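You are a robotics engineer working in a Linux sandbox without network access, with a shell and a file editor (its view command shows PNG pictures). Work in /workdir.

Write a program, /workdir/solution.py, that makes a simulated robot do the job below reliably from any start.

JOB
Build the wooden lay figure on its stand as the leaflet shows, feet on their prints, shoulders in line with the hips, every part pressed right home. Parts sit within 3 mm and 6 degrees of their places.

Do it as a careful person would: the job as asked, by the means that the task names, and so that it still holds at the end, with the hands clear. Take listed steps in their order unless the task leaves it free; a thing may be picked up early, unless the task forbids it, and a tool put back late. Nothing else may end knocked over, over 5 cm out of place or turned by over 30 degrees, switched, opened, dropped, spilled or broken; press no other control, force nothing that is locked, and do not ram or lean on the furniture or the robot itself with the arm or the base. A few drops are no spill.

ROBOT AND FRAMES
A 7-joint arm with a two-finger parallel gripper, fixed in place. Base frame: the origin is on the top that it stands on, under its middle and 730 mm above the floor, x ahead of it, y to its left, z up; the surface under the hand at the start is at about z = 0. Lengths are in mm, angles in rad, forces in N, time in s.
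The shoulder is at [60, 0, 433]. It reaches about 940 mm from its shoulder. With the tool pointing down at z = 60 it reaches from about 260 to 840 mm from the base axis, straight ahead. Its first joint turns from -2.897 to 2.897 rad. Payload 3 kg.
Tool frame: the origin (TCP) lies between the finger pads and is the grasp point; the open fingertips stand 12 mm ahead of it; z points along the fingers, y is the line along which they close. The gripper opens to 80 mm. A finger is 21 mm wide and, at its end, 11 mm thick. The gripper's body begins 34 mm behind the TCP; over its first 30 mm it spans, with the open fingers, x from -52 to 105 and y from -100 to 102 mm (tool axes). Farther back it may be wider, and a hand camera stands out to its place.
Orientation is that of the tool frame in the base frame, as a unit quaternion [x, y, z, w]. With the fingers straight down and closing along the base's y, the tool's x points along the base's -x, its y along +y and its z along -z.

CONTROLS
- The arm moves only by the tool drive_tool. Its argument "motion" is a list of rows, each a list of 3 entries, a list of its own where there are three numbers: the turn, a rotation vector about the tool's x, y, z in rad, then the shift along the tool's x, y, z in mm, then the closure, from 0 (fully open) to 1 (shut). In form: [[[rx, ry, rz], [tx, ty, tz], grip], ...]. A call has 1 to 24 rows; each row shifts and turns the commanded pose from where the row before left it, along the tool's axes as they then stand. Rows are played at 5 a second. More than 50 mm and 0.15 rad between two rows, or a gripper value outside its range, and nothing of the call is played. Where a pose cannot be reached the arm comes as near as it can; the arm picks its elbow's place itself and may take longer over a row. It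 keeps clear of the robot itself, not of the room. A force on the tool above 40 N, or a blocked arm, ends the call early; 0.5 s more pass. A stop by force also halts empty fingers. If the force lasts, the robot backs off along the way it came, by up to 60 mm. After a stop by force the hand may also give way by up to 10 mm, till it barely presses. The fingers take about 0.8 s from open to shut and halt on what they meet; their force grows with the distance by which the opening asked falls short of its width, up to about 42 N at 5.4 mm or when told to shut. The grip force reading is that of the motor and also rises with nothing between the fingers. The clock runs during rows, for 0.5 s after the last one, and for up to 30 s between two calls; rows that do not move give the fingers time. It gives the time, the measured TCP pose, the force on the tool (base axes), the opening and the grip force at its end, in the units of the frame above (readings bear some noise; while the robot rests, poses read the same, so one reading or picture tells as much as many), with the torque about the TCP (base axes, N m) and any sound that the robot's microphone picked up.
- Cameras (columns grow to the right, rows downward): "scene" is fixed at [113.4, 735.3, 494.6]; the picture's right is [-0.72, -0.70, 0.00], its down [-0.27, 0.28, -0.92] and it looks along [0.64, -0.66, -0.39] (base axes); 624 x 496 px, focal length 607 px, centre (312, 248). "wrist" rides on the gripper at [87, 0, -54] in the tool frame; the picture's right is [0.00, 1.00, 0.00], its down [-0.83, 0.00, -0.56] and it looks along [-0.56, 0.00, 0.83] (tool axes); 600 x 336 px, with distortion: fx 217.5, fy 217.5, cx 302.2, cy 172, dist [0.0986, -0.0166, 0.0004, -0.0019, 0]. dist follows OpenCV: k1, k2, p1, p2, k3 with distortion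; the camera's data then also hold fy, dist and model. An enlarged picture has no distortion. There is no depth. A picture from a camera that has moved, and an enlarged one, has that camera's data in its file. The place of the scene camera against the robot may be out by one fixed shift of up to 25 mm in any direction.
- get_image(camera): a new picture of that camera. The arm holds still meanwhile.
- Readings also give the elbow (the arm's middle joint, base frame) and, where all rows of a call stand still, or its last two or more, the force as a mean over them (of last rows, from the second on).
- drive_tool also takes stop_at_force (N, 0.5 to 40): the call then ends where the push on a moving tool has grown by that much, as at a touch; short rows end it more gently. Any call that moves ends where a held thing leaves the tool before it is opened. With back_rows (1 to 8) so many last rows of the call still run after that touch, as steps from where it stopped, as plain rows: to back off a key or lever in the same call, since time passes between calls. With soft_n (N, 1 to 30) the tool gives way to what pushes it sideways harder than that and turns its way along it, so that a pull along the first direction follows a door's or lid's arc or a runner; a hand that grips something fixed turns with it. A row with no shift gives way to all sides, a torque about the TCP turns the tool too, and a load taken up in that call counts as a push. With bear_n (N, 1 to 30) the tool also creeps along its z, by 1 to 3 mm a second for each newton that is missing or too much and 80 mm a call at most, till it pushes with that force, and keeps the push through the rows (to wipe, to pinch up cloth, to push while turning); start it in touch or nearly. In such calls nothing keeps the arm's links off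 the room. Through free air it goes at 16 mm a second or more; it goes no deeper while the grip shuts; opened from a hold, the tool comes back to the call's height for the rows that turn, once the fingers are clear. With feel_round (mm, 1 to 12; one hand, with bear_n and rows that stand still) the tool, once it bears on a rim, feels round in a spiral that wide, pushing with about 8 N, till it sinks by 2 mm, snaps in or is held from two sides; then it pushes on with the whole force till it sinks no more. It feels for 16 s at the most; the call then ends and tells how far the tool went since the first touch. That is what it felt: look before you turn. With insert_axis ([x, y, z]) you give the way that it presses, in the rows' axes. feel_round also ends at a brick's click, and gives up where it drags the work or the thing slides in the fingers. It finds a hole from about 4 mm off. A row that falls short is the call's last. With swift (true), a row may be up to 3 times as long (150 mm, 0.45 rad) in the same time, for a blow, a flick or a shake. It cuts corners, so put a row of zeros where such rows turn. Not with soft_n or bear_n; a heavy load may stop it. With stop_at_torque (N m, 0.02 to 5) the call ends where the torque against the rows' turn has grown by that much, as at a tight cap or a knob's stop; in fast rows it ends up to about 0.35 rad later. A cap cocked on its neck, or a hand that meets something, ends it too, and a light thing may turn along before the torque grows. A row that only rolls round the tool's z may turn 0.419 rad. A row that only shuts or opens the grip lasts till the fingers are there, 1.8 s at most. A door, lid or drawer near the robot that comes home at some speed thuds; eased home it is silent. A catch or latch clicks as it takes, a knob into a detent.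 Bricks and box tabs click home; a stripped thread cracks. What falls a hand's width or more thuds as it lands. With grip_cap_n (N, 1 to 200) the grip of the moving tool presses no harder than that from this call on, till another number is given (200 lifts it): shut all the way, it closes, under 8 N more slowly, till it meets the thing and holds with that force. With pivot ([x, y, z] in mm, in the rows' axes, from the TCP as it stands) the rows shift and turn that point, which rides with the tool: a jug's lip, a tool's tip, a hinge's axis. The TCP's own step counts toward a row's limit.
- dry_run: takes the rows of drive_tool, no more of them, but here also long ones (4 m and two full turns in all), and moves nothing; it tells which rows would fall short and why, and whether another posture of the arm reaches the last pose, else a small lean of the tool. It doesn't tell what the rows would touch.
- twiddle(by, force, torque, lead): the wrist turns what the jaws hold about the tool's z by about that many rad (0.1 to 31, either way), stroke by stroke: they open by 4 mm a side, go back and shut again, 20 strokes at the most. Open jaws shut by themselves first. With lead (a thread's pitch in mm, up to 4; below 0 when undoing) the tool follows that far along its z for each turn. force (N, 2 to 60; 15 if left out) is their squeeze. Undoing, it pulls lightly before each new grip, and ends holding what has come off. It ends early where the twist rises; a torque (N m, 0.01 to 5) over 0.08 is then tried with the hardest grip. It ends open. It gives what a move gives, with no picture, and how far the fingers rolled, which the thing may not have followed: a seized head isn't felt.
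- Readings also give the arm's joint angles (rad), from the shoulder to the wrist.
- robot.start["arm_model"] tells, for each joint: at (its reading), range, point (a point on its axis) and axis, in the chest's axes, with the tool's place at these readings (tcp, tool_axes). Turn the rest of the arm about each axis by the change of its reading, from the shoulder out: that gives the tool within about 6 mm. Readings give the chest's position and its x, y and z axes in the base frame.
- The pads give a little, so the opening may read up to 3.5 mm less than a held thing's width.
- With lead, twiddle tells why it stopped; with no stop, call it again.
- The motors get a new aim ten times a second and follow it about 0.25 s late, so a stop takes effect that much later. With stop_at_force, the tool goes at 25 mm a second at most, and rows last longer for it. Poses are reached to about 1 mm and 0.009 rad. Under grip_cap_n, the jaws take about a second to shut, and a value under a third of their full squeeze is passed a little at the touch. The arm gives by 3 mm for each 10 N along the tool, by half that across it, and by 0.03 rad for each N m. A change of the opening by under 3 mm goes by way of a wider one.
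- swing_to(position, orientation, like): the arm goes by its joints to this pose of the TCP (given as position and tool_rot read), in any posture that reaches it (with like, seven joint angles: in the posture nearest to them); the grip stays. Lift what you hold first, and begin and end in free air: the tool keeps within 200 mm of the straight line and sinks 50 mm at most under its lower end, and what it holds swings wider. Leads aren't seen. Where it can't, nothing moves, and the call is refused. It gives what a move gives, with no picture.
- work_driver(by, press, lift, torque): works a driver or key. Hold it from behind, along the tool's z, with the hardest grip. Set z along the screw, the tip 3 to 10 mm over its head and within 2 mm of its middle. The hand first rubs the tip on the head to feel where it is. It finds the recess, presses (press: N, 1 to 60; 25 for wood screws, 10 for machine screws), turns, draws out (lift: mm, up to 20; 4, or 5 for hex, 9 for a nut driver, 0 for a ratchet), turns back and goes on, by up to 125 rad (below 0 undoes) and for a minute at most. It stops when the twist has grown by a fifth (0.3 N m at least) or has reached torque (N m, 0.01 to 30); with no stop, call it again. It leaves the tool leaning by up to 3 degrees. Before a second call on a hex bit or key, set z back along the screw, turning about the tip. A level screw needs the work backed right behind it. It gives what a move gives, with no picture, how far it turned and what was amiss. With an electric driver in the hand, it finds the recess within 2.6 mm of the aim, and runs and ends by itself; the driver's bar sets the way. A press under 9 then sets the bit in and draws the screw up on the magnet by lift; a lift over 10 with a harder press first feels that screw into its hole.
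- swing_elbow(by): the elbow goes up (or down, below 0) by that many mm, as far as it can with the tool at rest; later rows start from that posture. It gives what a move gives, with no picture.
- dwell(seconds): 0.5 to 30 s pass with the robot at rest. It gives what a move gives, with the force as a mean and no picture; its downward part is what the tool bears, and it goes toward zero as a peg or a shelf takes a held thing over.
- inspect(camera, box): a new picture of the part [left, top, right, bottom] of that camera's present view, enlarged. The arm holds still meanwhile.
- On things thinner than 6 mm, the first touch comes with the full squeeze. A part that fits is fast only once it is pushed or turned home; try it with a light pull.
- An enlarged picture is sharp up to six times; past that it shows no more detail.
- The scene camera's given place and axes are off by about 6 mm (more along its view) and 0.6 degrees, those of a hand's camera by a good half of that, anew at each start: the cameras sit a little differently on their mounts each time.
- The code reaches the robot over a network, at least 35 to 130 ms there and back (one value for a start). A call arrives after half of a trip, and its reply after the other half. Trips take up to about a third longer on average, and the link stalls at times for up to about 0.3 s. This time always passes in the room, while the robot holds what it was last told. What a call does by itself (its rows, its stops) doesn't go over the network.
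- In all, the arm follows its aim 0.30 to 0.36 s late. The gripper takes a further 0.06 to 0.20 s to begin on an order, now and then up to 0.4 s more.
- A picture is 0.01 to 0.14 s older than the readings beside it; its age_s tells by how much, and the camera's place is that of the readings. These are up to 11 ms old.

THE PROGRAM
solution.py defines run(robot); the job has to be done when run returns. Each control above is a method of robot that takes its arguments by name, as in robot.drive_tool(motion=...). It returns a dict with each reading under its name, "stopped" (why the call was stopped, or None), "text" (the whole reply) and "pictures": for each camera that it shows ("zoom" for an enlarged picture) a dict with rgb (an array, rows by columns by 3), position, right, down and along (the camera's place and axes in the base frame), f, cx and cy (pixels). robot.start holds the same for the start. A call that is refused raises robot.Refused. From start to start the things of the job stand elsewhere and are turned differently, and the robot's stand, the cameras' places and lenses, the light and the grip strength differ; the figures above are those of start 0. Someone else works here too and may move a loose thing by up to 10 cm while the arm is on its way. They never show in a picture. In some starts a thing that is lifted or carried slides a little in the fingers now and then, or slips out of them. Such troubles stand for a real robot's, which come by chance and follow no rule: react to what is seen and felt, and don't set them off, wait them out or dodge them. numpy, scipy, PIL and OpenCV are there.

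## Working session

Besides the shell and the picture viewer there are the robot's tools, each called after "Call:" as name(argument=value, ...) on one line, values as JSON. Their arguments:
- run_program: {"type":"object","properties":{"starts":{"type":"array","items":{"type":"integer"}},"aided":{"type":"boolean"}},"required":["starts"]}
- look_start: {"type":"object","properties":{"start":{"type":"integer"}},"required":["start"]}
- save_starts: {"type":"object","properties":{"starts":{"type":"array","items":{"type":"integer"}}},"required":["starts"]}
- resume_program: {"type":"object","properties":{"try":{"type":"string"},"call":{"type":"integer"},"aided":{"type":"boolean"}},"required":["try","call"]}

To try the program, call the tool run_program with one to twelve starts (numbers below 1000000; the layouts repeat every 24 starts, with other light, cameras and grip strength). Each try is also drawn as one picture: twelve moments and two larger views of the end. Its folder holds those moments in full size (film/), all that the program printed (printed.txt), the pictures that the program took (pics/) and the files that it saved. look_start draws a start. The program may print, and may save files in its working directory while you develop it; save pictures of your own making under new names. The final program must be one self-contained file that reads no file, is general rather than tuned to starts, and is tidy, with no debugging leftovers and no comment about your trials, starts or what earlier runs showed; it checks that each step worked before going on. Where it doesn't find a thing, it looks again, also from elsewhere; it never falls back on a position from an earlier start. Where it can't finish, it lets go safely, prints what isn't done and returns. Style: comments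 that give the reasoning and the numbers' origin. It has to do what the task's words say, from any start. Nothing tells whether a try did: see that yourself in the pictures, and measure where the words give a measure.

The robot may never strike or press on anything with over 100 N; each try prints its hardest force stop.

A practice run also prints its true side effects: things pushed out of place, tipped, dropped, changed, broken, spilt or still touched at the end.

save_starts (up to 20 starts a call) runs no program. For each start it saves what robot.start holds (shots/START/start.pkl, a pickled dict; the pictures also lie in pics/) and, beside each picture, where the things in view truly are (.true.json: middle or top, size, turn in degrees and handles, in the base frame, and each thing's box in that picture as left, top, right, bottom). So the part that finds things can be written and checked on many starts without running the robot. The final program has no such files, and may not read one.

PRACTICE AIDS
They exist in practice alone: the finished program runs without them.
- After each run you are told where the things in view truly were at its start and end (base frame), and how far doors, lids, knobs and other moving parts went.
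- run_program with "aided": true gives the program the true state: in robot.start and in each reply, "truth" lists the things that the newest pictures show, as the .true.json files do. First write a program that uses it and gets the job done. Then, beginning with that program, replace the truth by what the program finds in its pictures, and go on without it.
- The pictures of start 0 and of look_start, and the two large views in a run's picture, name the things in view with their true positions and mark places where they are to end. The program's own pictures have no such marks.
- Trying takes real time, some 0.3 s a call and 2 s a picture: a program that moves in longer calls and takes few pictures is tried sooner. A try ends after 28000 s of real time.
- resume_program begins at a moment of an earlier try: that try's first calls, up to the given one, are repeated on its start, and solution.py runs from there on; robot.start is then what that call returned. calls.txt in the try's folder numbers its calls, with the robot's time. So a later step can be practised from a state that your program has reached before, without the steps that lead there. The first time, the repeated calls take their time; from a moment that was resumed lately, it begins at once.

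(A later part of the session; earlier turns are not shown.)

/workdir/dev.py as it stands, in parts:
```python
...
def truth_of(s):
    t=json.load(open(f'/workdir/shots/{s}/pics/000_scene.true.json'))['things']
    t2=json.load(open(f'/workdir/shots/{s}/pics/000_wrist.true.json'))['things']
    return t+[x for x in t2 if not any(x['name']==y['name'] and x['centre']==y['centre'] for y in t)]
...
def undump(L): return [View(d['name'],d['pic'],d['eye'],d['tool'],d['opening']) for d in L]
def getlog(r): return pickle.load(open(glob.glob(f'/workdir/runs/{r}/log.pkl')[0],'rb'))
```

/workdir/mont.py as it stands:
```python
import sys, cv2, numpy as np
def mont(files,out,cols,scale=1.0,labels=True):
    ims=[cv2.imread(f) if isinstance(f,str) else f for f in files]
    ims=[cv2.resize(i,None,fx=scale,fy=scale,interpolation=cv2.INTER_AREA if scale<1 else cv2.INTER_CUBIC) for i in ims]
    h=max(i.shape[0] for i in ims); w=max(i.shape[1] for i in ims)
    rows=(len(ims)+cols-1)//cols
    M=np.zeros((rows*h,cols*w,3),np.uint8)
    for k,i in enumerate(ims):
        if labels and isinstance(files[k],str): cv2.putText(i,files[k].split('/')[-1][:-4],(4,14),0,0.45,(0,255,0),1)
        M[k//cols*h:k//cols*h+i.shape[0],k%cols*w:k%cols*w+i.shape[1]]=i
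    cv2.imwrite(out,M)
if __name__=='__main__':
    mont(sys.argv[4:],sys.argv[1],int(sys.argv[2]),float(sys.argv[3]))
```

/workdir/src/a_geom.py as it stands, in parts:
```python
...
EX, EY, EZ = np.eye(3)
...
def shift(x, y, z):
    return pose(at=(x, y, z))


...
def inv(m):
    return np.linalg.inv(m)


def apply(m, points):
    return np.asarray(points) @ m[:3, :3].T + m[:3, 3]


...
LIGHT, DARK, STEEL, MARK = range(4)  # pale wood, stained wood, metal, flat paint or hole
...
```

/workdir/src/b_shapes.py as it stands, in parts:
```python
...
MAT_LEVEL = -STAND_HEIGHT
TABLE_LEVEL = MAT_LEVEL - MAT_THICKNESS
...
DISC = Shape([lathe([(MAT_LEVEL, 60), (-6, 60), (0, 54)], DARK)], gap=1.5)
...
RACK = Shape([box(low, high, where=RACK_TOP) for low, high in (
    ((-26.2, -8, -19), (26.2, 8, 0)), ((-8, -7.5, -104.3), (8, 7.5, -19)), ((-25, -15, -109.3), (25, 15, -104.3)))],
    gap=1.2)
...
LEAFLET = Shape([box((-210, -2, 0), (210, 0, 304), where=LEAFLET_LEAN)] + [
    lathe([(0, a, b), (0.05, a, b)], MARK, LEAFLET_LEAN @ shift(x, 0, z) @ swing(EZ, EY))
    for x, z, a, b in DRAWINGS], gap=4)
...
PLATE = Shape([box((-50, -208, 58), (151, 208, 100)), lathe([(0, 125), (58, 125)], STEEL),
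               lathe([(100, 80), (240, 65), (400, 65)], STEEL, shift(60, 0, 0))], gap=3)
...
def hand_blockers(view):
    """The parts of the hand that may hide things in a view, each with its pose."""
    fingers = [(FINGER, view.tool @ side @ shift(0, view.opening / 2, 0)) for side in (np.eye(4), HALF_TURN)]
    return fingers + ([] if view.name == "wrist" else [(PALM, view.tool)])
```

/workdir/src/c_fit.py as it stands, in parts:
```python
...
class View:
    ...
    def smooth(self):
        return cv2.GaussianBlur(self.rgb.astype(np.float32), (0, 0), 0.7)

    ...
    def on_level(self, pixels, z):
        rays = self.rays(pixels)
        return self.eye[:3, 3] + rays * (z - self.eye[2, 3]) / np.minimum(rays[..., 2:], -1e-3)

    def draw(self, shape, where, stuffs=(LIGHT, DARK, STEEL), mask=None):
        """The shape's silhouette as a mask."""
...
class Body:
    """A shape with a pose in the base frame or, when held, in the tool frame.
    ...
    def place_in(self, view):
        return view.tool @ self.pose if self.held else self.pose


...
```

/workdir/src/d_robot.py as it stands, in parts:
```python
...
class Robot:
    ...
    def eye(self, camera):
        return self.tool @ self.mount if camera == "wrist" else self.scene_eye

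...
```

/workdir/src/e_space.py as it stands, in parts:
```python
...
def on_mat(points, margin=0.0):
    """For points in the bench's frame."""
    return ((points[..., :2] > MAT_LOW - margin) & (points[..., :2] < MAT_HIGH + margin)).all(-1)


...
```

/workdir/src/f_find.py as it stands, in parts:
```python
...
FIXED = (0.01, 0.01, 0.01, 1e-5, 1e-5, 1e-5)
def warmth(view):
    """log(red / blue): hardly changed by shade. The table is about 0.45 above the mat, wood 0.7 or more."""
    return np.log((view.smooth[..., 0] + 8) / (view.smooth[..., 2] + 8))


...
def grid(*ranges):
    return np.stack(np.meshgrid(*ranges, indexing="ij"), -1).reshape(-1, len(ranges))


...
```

View /workdir/v/a.jpg

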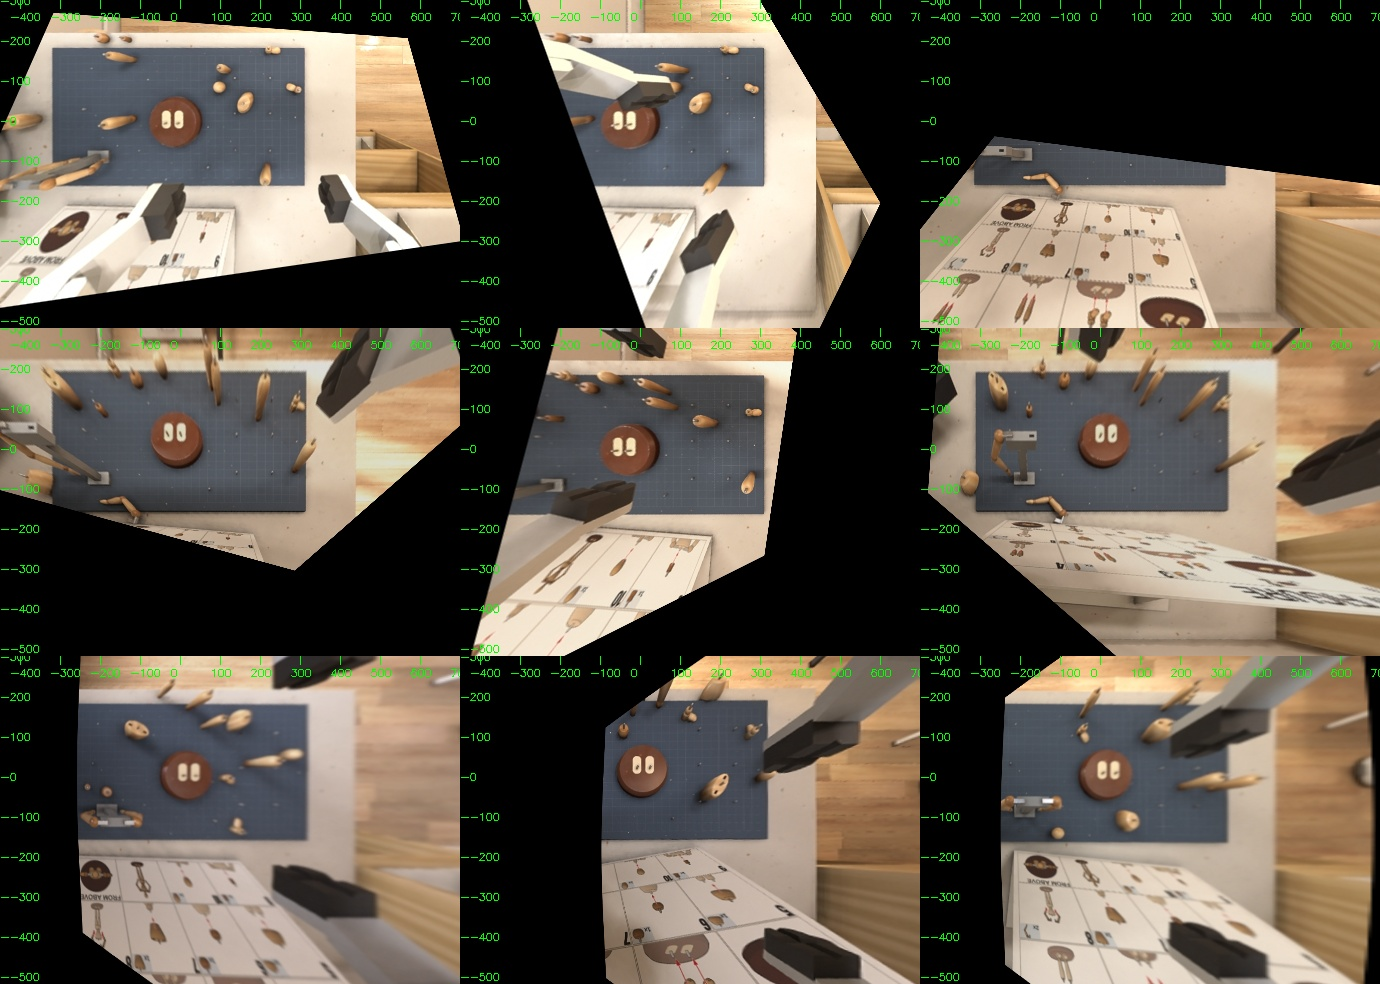

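```bash
cd /workdir && echo $PYTHONPATH; mkdir -p t; cat > t/a.py <<'E'
from dev import *
D=getlog('013_start32'); V=undump(D['looks'][2])
mont([v.rgb[:,:,::-1] for v in V[:9]],'v/a.jpg',3,1)
for t in D['truth']: print(t)
E
cat > py <<'E'
#!/bin/bash
cd /workdir; PYTHONPATH=$PYTHONPATH:/workdir exec python3 "$@"
E
chmod +x py; ./py t/a.py
```

```text
{'name': 'wooden pelvis', 'centre': [686.0, 344.0, 23.0], 'size': [51.0, 32.0, 38.0], 'yaw': 172.0, 'tilt': 19, 'foot_top_z': [-1.0, 48.0]}
{'name': 'wooden arm', 'centre': [240.0, 128.0, 15.0], 'size': [52.0, 18.0, 102.0], 'yaw': -25.0, 'tilt': 87, 'foot_top_z': [2.0, 27.0]}
{'name': 'wooden arm', 'centre': [378.0, 65.0, 73.0], 'size': [52.0, 18.0, 102.0], 'yaw': 0.0, 'tilt': 2, 'foot_top_z': [21.0, 126.0]}
{'name': 'wooden foot', 'centre': [743.0, 349.0, 15.0], 'size': [18.0, 37.0, 30.0], 'yaw': -178.0, 'tilt': 0, 'foot_top_z': [0.0, 30.0]}
{'name': 'wooden shin', 'centre': [686.0, 46.0, 41.0], 'size': [18.0, 18.0, 66.0], 'yaw': 97.0, 'tilt': 0, 'foot_top_z': [8.0, 74.0]}
{'name': 'wooden thigh', 'centre': [749.0, 265.0, 45.0], 'size': [23.0, 23.0, 74.0], 'yaw': -66.0, 'tilt': 0, 'foot_top_z': [8.0, 82.0]}
{'name': 'wooden foot', 'centre': [501.0, 351.0, 15.0], 'size': [18.0, 37.0, 30.0], 'yaw': -28.0, 'tilt': 0, 'foot_top_z': [0.0, 30.0]}
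{'name': 'wooden shin', 'centre': [368.0, 231.0, 41.0], 'size': [18.0, 18.0, 66.0], 'yaw': 132.0, 'tilt': 0, 'foot_top_z': [8.0, 74.0]}
{'name': 'wooden thigh', 'centre': [830.0, 16.0, 45.0], 'size': [23.0, 23.0, 74.0], 'yaw': -173.0, 'tilt': 0, 'foot_top_z': [8.0, 82.0]}
{'name': 'waist ball', 'centre': [567.0, 327.0, 22.0], 'size': [27.0, 27.0, 27.0], 'yaw': -71.0, 'tilt': 0, 'foot_top_z': [8.0, 35.0]}
{'name': 'wooden chest', 'centre': [536.0, 255.0, 35.0], 'size': [53.0, 33.0, 54.0], 'yaw': -58.0, 'tilt': 0, 'foot_top_z': [8.0, 62.0]}
{'name': 'neck piece', 'centre': [197.0, 104.0, 7.0], 'size': [16.0, 16.0, 26.0], 'yaw': -96.0, 'tilt': 93, 'foot_top_z': [-4.0, 18.0]}
{'name': 'egg-shaped head', 'centre': [426.0, 120.0, 25.0], 'size': [25.0, 25.0, 34.0], 'yaw': -19.0, 'tilt': 0, 'foot_top_z': [8.0, 42.0]}
{'name': 'figure stand', 'centre': [530.0, 150.0, 23.0], 'size': [120.0, 120.0, 30.0], 'yaw': -180.0, 'tilt': 0, 'foot_top_z': [8.0, 38.0]}
{'name': 'lay figure work mat', 'centre': [530.0, 160.0, 59.0], 'size': [620.0, 340.0, 118.0], 'yaw': -180.0, 'tilt': 0, 'foot_top_z': [0.0, 118.0]}
```

View /workdir/v/a.jpg

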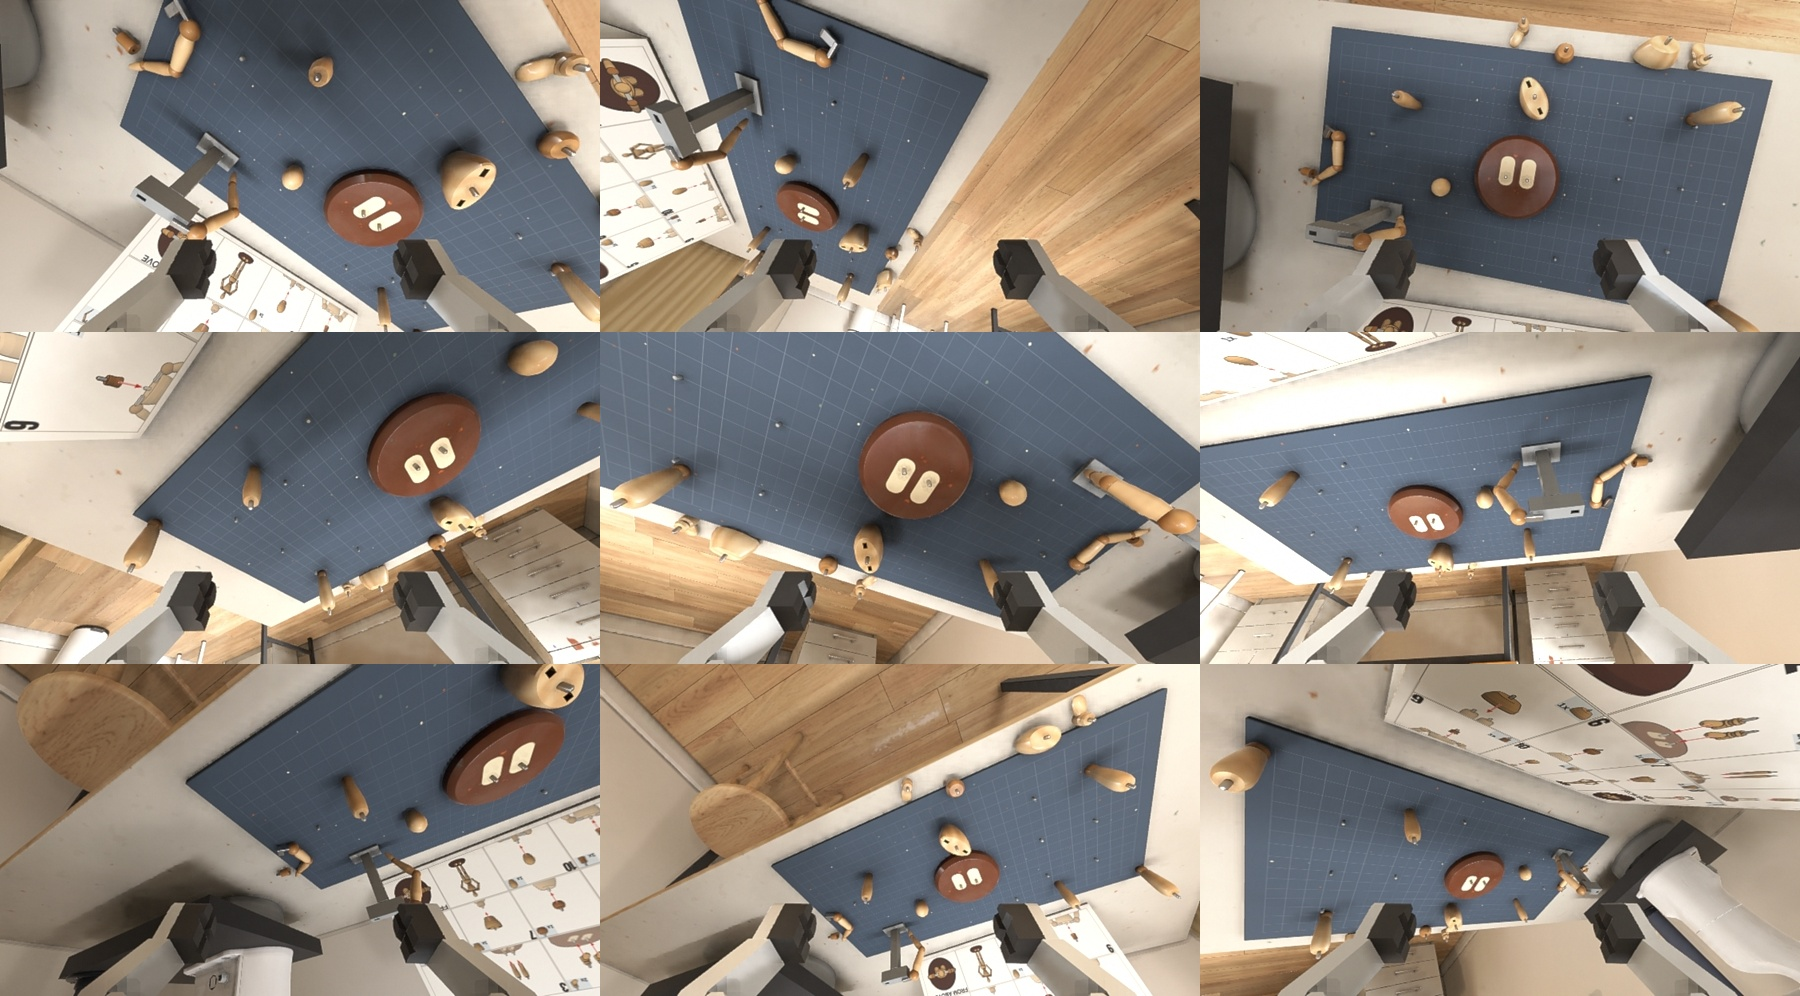

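```bash
cd /workdir && cat > t/b.py <<'E'
from dev import *
ims=[]
for r,ks in (('013_start32',(0,2,7)),('013_start28',(0,3,6)),('013_start41',(1,4,8)),('012_start47',(1,4,6))):
    D=getlog(r); V=undump(D['looks'][2])
    for k in ks:
        v=V[k]; w=warmth(v)
        px=grid(np.arange(v.size[1]),np.arange(v.size[0]))[:,::-1].reshape(v.size[1],v.size[0],2)
        loc=apply(inv(D['bench']),v.on_level(px,8))
        m=np.median(w[on_mat(loc,-10)])
        im=cv2.applyColorMap(np.clip((w-m+.1)*170,0,255).astype(np.uint8),cv2.COLORMAP_TURBO)
        ims.append(im)
mont(ims,'v/a.jpg',3,1)
E
./py t/b.py
```

```text
(no output)
```

View /workdir/v/a.jpg

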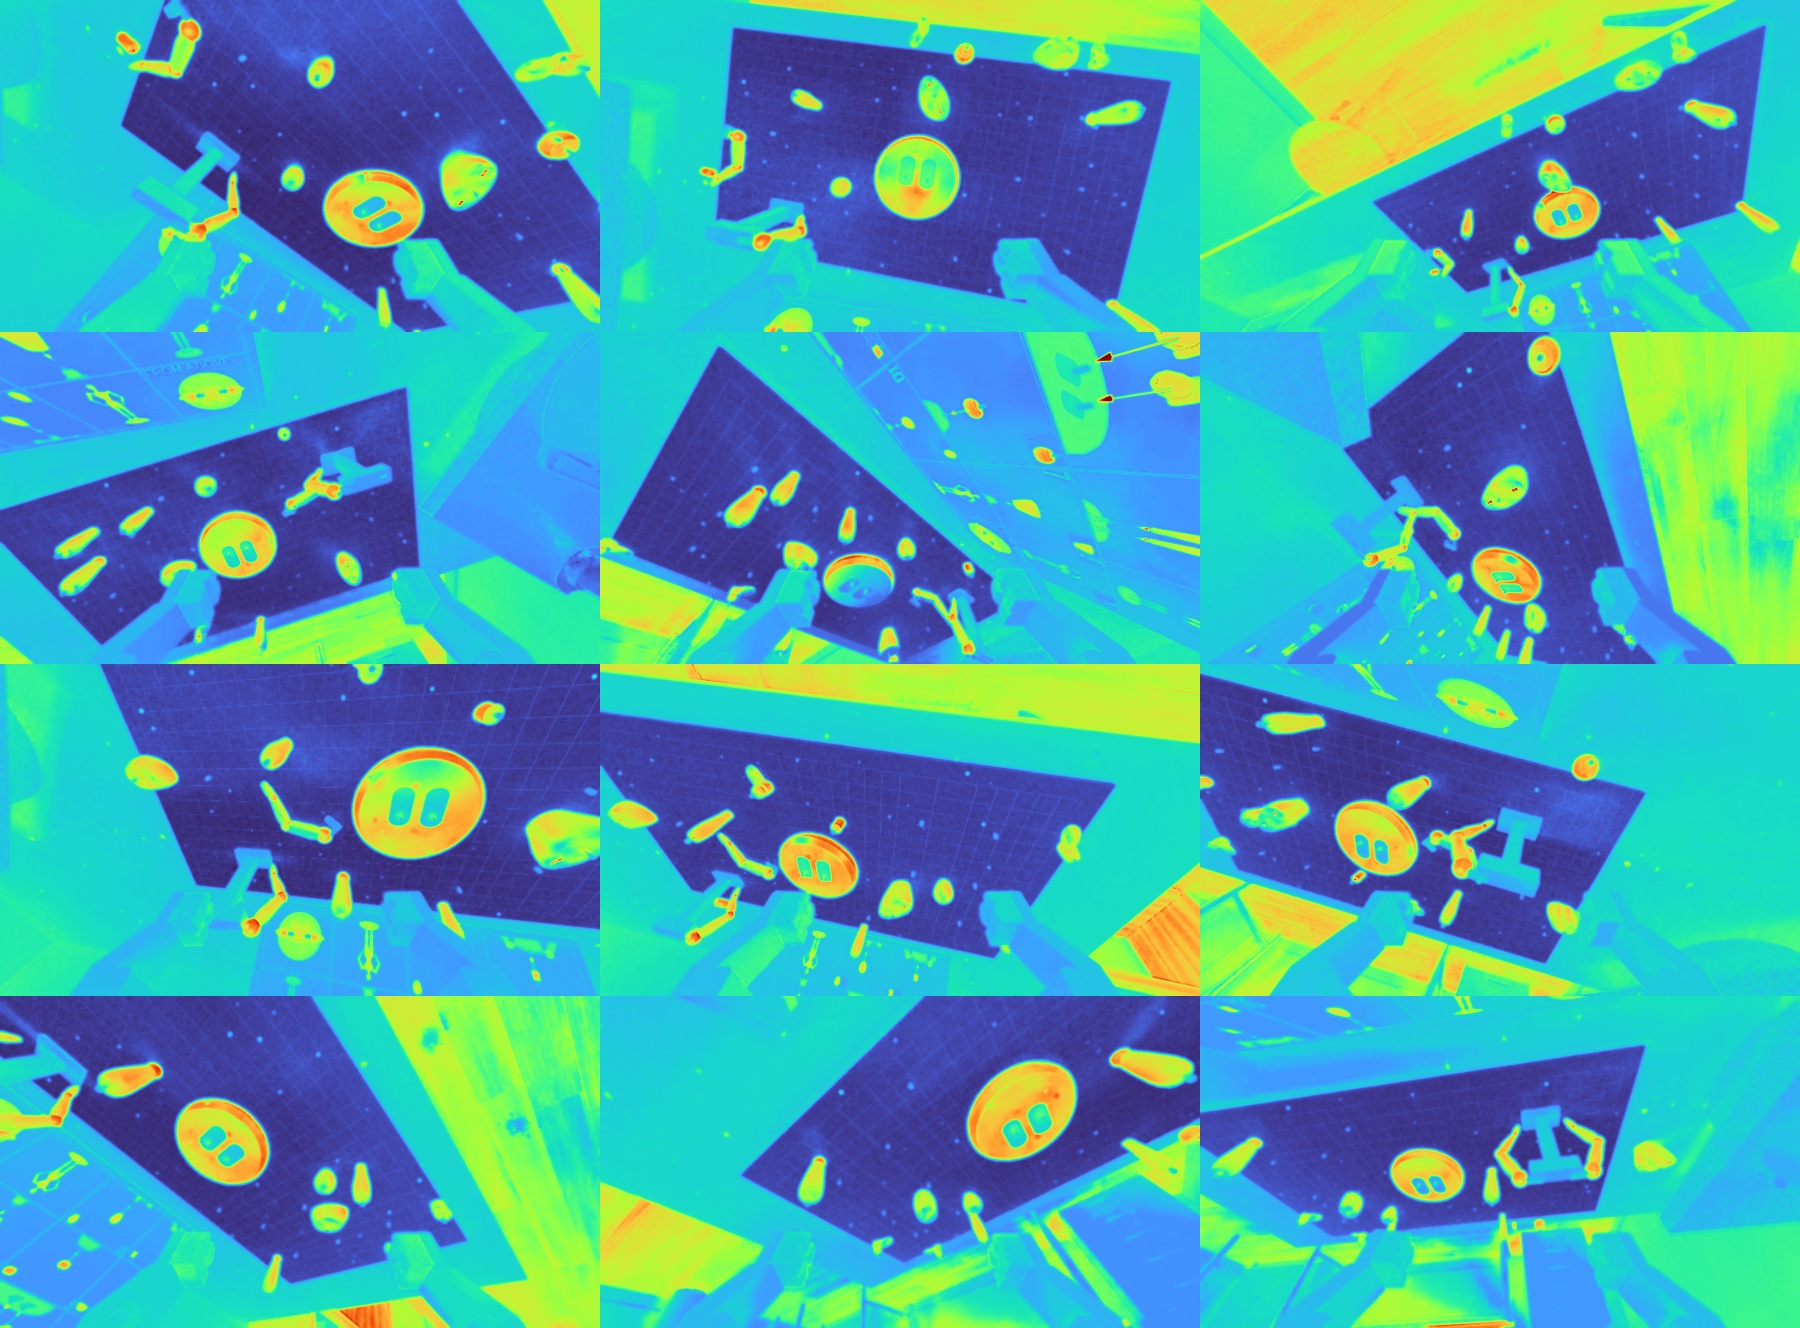

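```bash
cd /workdir && cat > src/g_parts.py <<'E'


# ---------------------------------------------------------------------------
# Finding the loose parts: which pixels show wood, what volume fits those
# pixels in all the views, and which part in which pose fits that volume.
# ---------------------------------------------------------------------------
def floor_under(points):
    """The level of the mat or the table under points in the bench's frame."""
    return np.where(on_mat(points), MAT_LEVEL, TABLE_LEVEL)


def evidence(view, bench, table, fixtures):
    """For each pixel: up to 1 if it shows loose wood, down to -1 if it shows none, 0 if there is no telling."""
    pixels = np.dstack(np.meshgrid(*map(np.arange, view.size)))
    ground = apply(inv(bench), view.on_level(pixels, bench[2, 3] + MAT_LEVEL))[..., :2]
    covered, wooden = np.zeros((2, *pixels.shape[:2]), np.uint8)
    for shape, where in hand_blockers(view) + [(b.shape, b.place_in(view)) for b in fixtures]:
        view.draw(shape, where, mask=wooden if shape is LEAFLET else covered)
        view.draw(shape, where, (LIGHT, DARK), wooden)
    covered, wooden = (cv2.dilate(mask, np.ones((5, 5))) > 0 for mask in (covered, wooden))
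    desk = ((ground > table[0] + 5) & (ground < table[1] - 5)).all(-1) & ~wooden
    mat, bare = on_mat(ground, -5) & ~covered, desk & ~on_mat(ground, 12) & ~covered
    image, glare = warmth(view), view.smooth[..., 0] > 245
    if mat.sum() < 500:
        return np.zeros(image.shape, np.float32)
    mat_level = np.median(image[mat])
    # Shade warms the table a little, so its level is taken from each pixel's surroundings.
    plain = bare & ~glare
    table_level = np.median(image[plain]) if plain.sum() > 500 else mat_level + 0.45
    local = np.where(plain, np.clip(128 + 400 * (image - table_level), 0, 255), 128).astype(np.uint8)
    table_level += (cv2.medianBlur(local, 41) - 128.0) / 400
    wood = np.clip(np.where(mat, (image - mat_level - 0.55) / 0.15, (image - table_level - 0.13) / 0.08), -1, 1)
    # Pins, slots and highlights leave small holes in a part.
    wood = cv2.morphologyEx(wood.astype(np.float32), cv2.MORPH_CLOSE, np.ones((4, 4)))
    return np.where(wood > 0, wood * desk, wood * ~covered * np.where(glare, 0.3, 1)).astype(np.float32)


class Hull:
    """A grid in the bench's frame: near 1 where all the views see wood, near -1 where some see none."""

    CELL = 2.5

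    def __init__(self, views, maps, bench, low, high):
        self.origin = np.array(low, float)
        count = ((np.array(high) - low) / self.CELL).astype(int) + 1
        sums = np.zeros((count[2], count[1], count[0], 2), np.float32)
        for view, wood in zip(views, maps):
            both = np.dstack([np.maximum(wood, 0), np.maximum(-wood, 0)])
            lens = np.array([[view.f, 0, view.middle[0]], [0, view.f, view.middle[1]], [0, 0, 1]])
            for k in range(count[2]):
                level = inv(view.eye) @ bench @ shift(*self.origin + k * self.CELL * EZ)
                sums[k] += cv2.warpPerspective(both, lens @ (level[:3, [0, 1, 3]] * [self.CELL, self.CELL, 1]),
                                               tuple(count[:2].tolist()), flags=cv2.INTER_LINEAR | cv2.WARP_INVERSE_MAP)
        yes, no = sums.T
        # Two views must agree on wood, and one clear sight through a cell outweighs two or three of wood.
        self.values = (yes - 2.5 * no - 1.2) / (yes + 2.5 * no + 1.2)

    def at(self, points):
        cells = np.moveaxis(np.round((points - self.origin) / self.CELL).astype(int), -1, 0)
        return self.values.ravel()[np.ravel_multi_index(cells, self.values.shape, mode="clip")]

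    def blobs(self):
        """The points of each lump of 1 cm3 or more (the neck has 2.4), the largest first."""
        labels = ndimage.label(self.values > 0.1)[0]
        cells = np.argwhere(labels)
        mine = labels[labels > 0]
        sizes = np.bincount(mine, minlength=1)
        return [cells[mine == k] * self.CELL + self.origin for k in np.argsort(-sizes) if sizes[k] * self.CELL ** 3 > 1000]
E
cat > t/c.py <<'E'
from dev import *
RUNS=['012_start26','012_start47']+['013_start%d'%s for s in (25,28,31,32,33,38,39,41)]
TABLE=np.array([[-900,-480],[440,220.]])
def setup(r):
    D=getlog(r); V=undump(D['looks'][2]); bench=D['bench'].copy(); bench[2,3]=28.3
    fx=[Body(s,w,FIXED) for s,w in ((DISC,bench),(RACK,bench),(PLATE,np.eye(4)),(LEAFLET,D['leaflet']))]
    return D,V,bench,fx
if __name__=='__main__':
    ims=[];ev=[]
    for r in RUNS:
        D,V,bench,fx=setup(r); t=time.time()
        maps=[evidence(v,bench,TABLE,fx) for v in V]; t1=time.time()
        H=Hull(V,maps,bench,(-420,-230,TABLE_LEVEL),(420,240,100)); B=H.blobs()
        print(r,'%.1f %.1f'%(t1-t,time.time()-t1),[int(len(b)*H.CELL**3/1000) for b in B])
        top=((H.values>.1)*np.arange(H.values.shape[2])).max(2).T[::-1]
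        im=cv2.applyColorMap((top*5).astype(np.uint8),cv2.COLORMAP_TURBO); im=cv2.resize(im,None,fx=1.75,fy=1.75,interpolation=0)
        for t in truth_of(int(r.split('start')[1])%24):
            p=(apply(inv(bench),t['centre'])-H.origin)/H.CELL; 
            cv2.putText(im,t['name'].split()[-1][:4],(int(p[0]*1.75)+8,int((top.shape[0]-p[1])*1.75)-6),0,.35,(255,255,255))
        ims.append(im); ev.append(cv2.applyColorMap((maps[2]*127+128).astype(np.uint8),cv2.COLORMAP_JET))
    mont(ims,'v/a.jpg',3,1); mont(ev,'v/b.jpg',3,1)
E
./py t/c.py
```

```text
012_start26 1.1 1.9 [54, 46, 19, 18, 18, 17, 11, 10, 8, 7, 6, 5, 2, 1]
012_start47 0.9 1.8 [51, 29, 19, 18, 15, 14, 10, 10, 10, 7, 6, 5, 4, 3, 2, 1]
013_start25 1.0 2.3 [60, 40, 32, 20, 13, 8, 8, 8, 8, 5, 2, 2, 1, 1, 1]
013_start28 1.1 2.3 [80, 42, 32, 19, 10, 10, 10, 8, 7, 5, 3, 2, 2]
013_start31 1.1 2.1 [45, 45, 18, 17, 15, 10, 8, 7, 7, 7, 6, 5, 1, 1]
013_start32 1.2 2.6 [50, 41, 21, 19, 18, 17, 13, 10, 9, 9, 8, 7, 4]
013_start33 1.1 2.2 [54, 43, 40, 35, 29, 25, 21, 11, 11, 10, 8, 8, 6, 5, 4, 2, 2, 1, 1]
013_start38 1.1 2.3 [65, 39, 23, 22, 19, 17, 13, 10, 10, 9, 7, 6, 5, 4, 3, 1, 1, 1, 1]
013_start39 1.2 2.4 [49, 28, 24, 19, 17, 13, 11, 10, 10, 7, 7, 6, 5, 5, 5, 2, 2, 2, 2]
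013_start41 1.1 2.1 [54, 48, 27, 22, 18, 13, 11, 10, 8, 8, 6, 4, 2, 1, 1]
```

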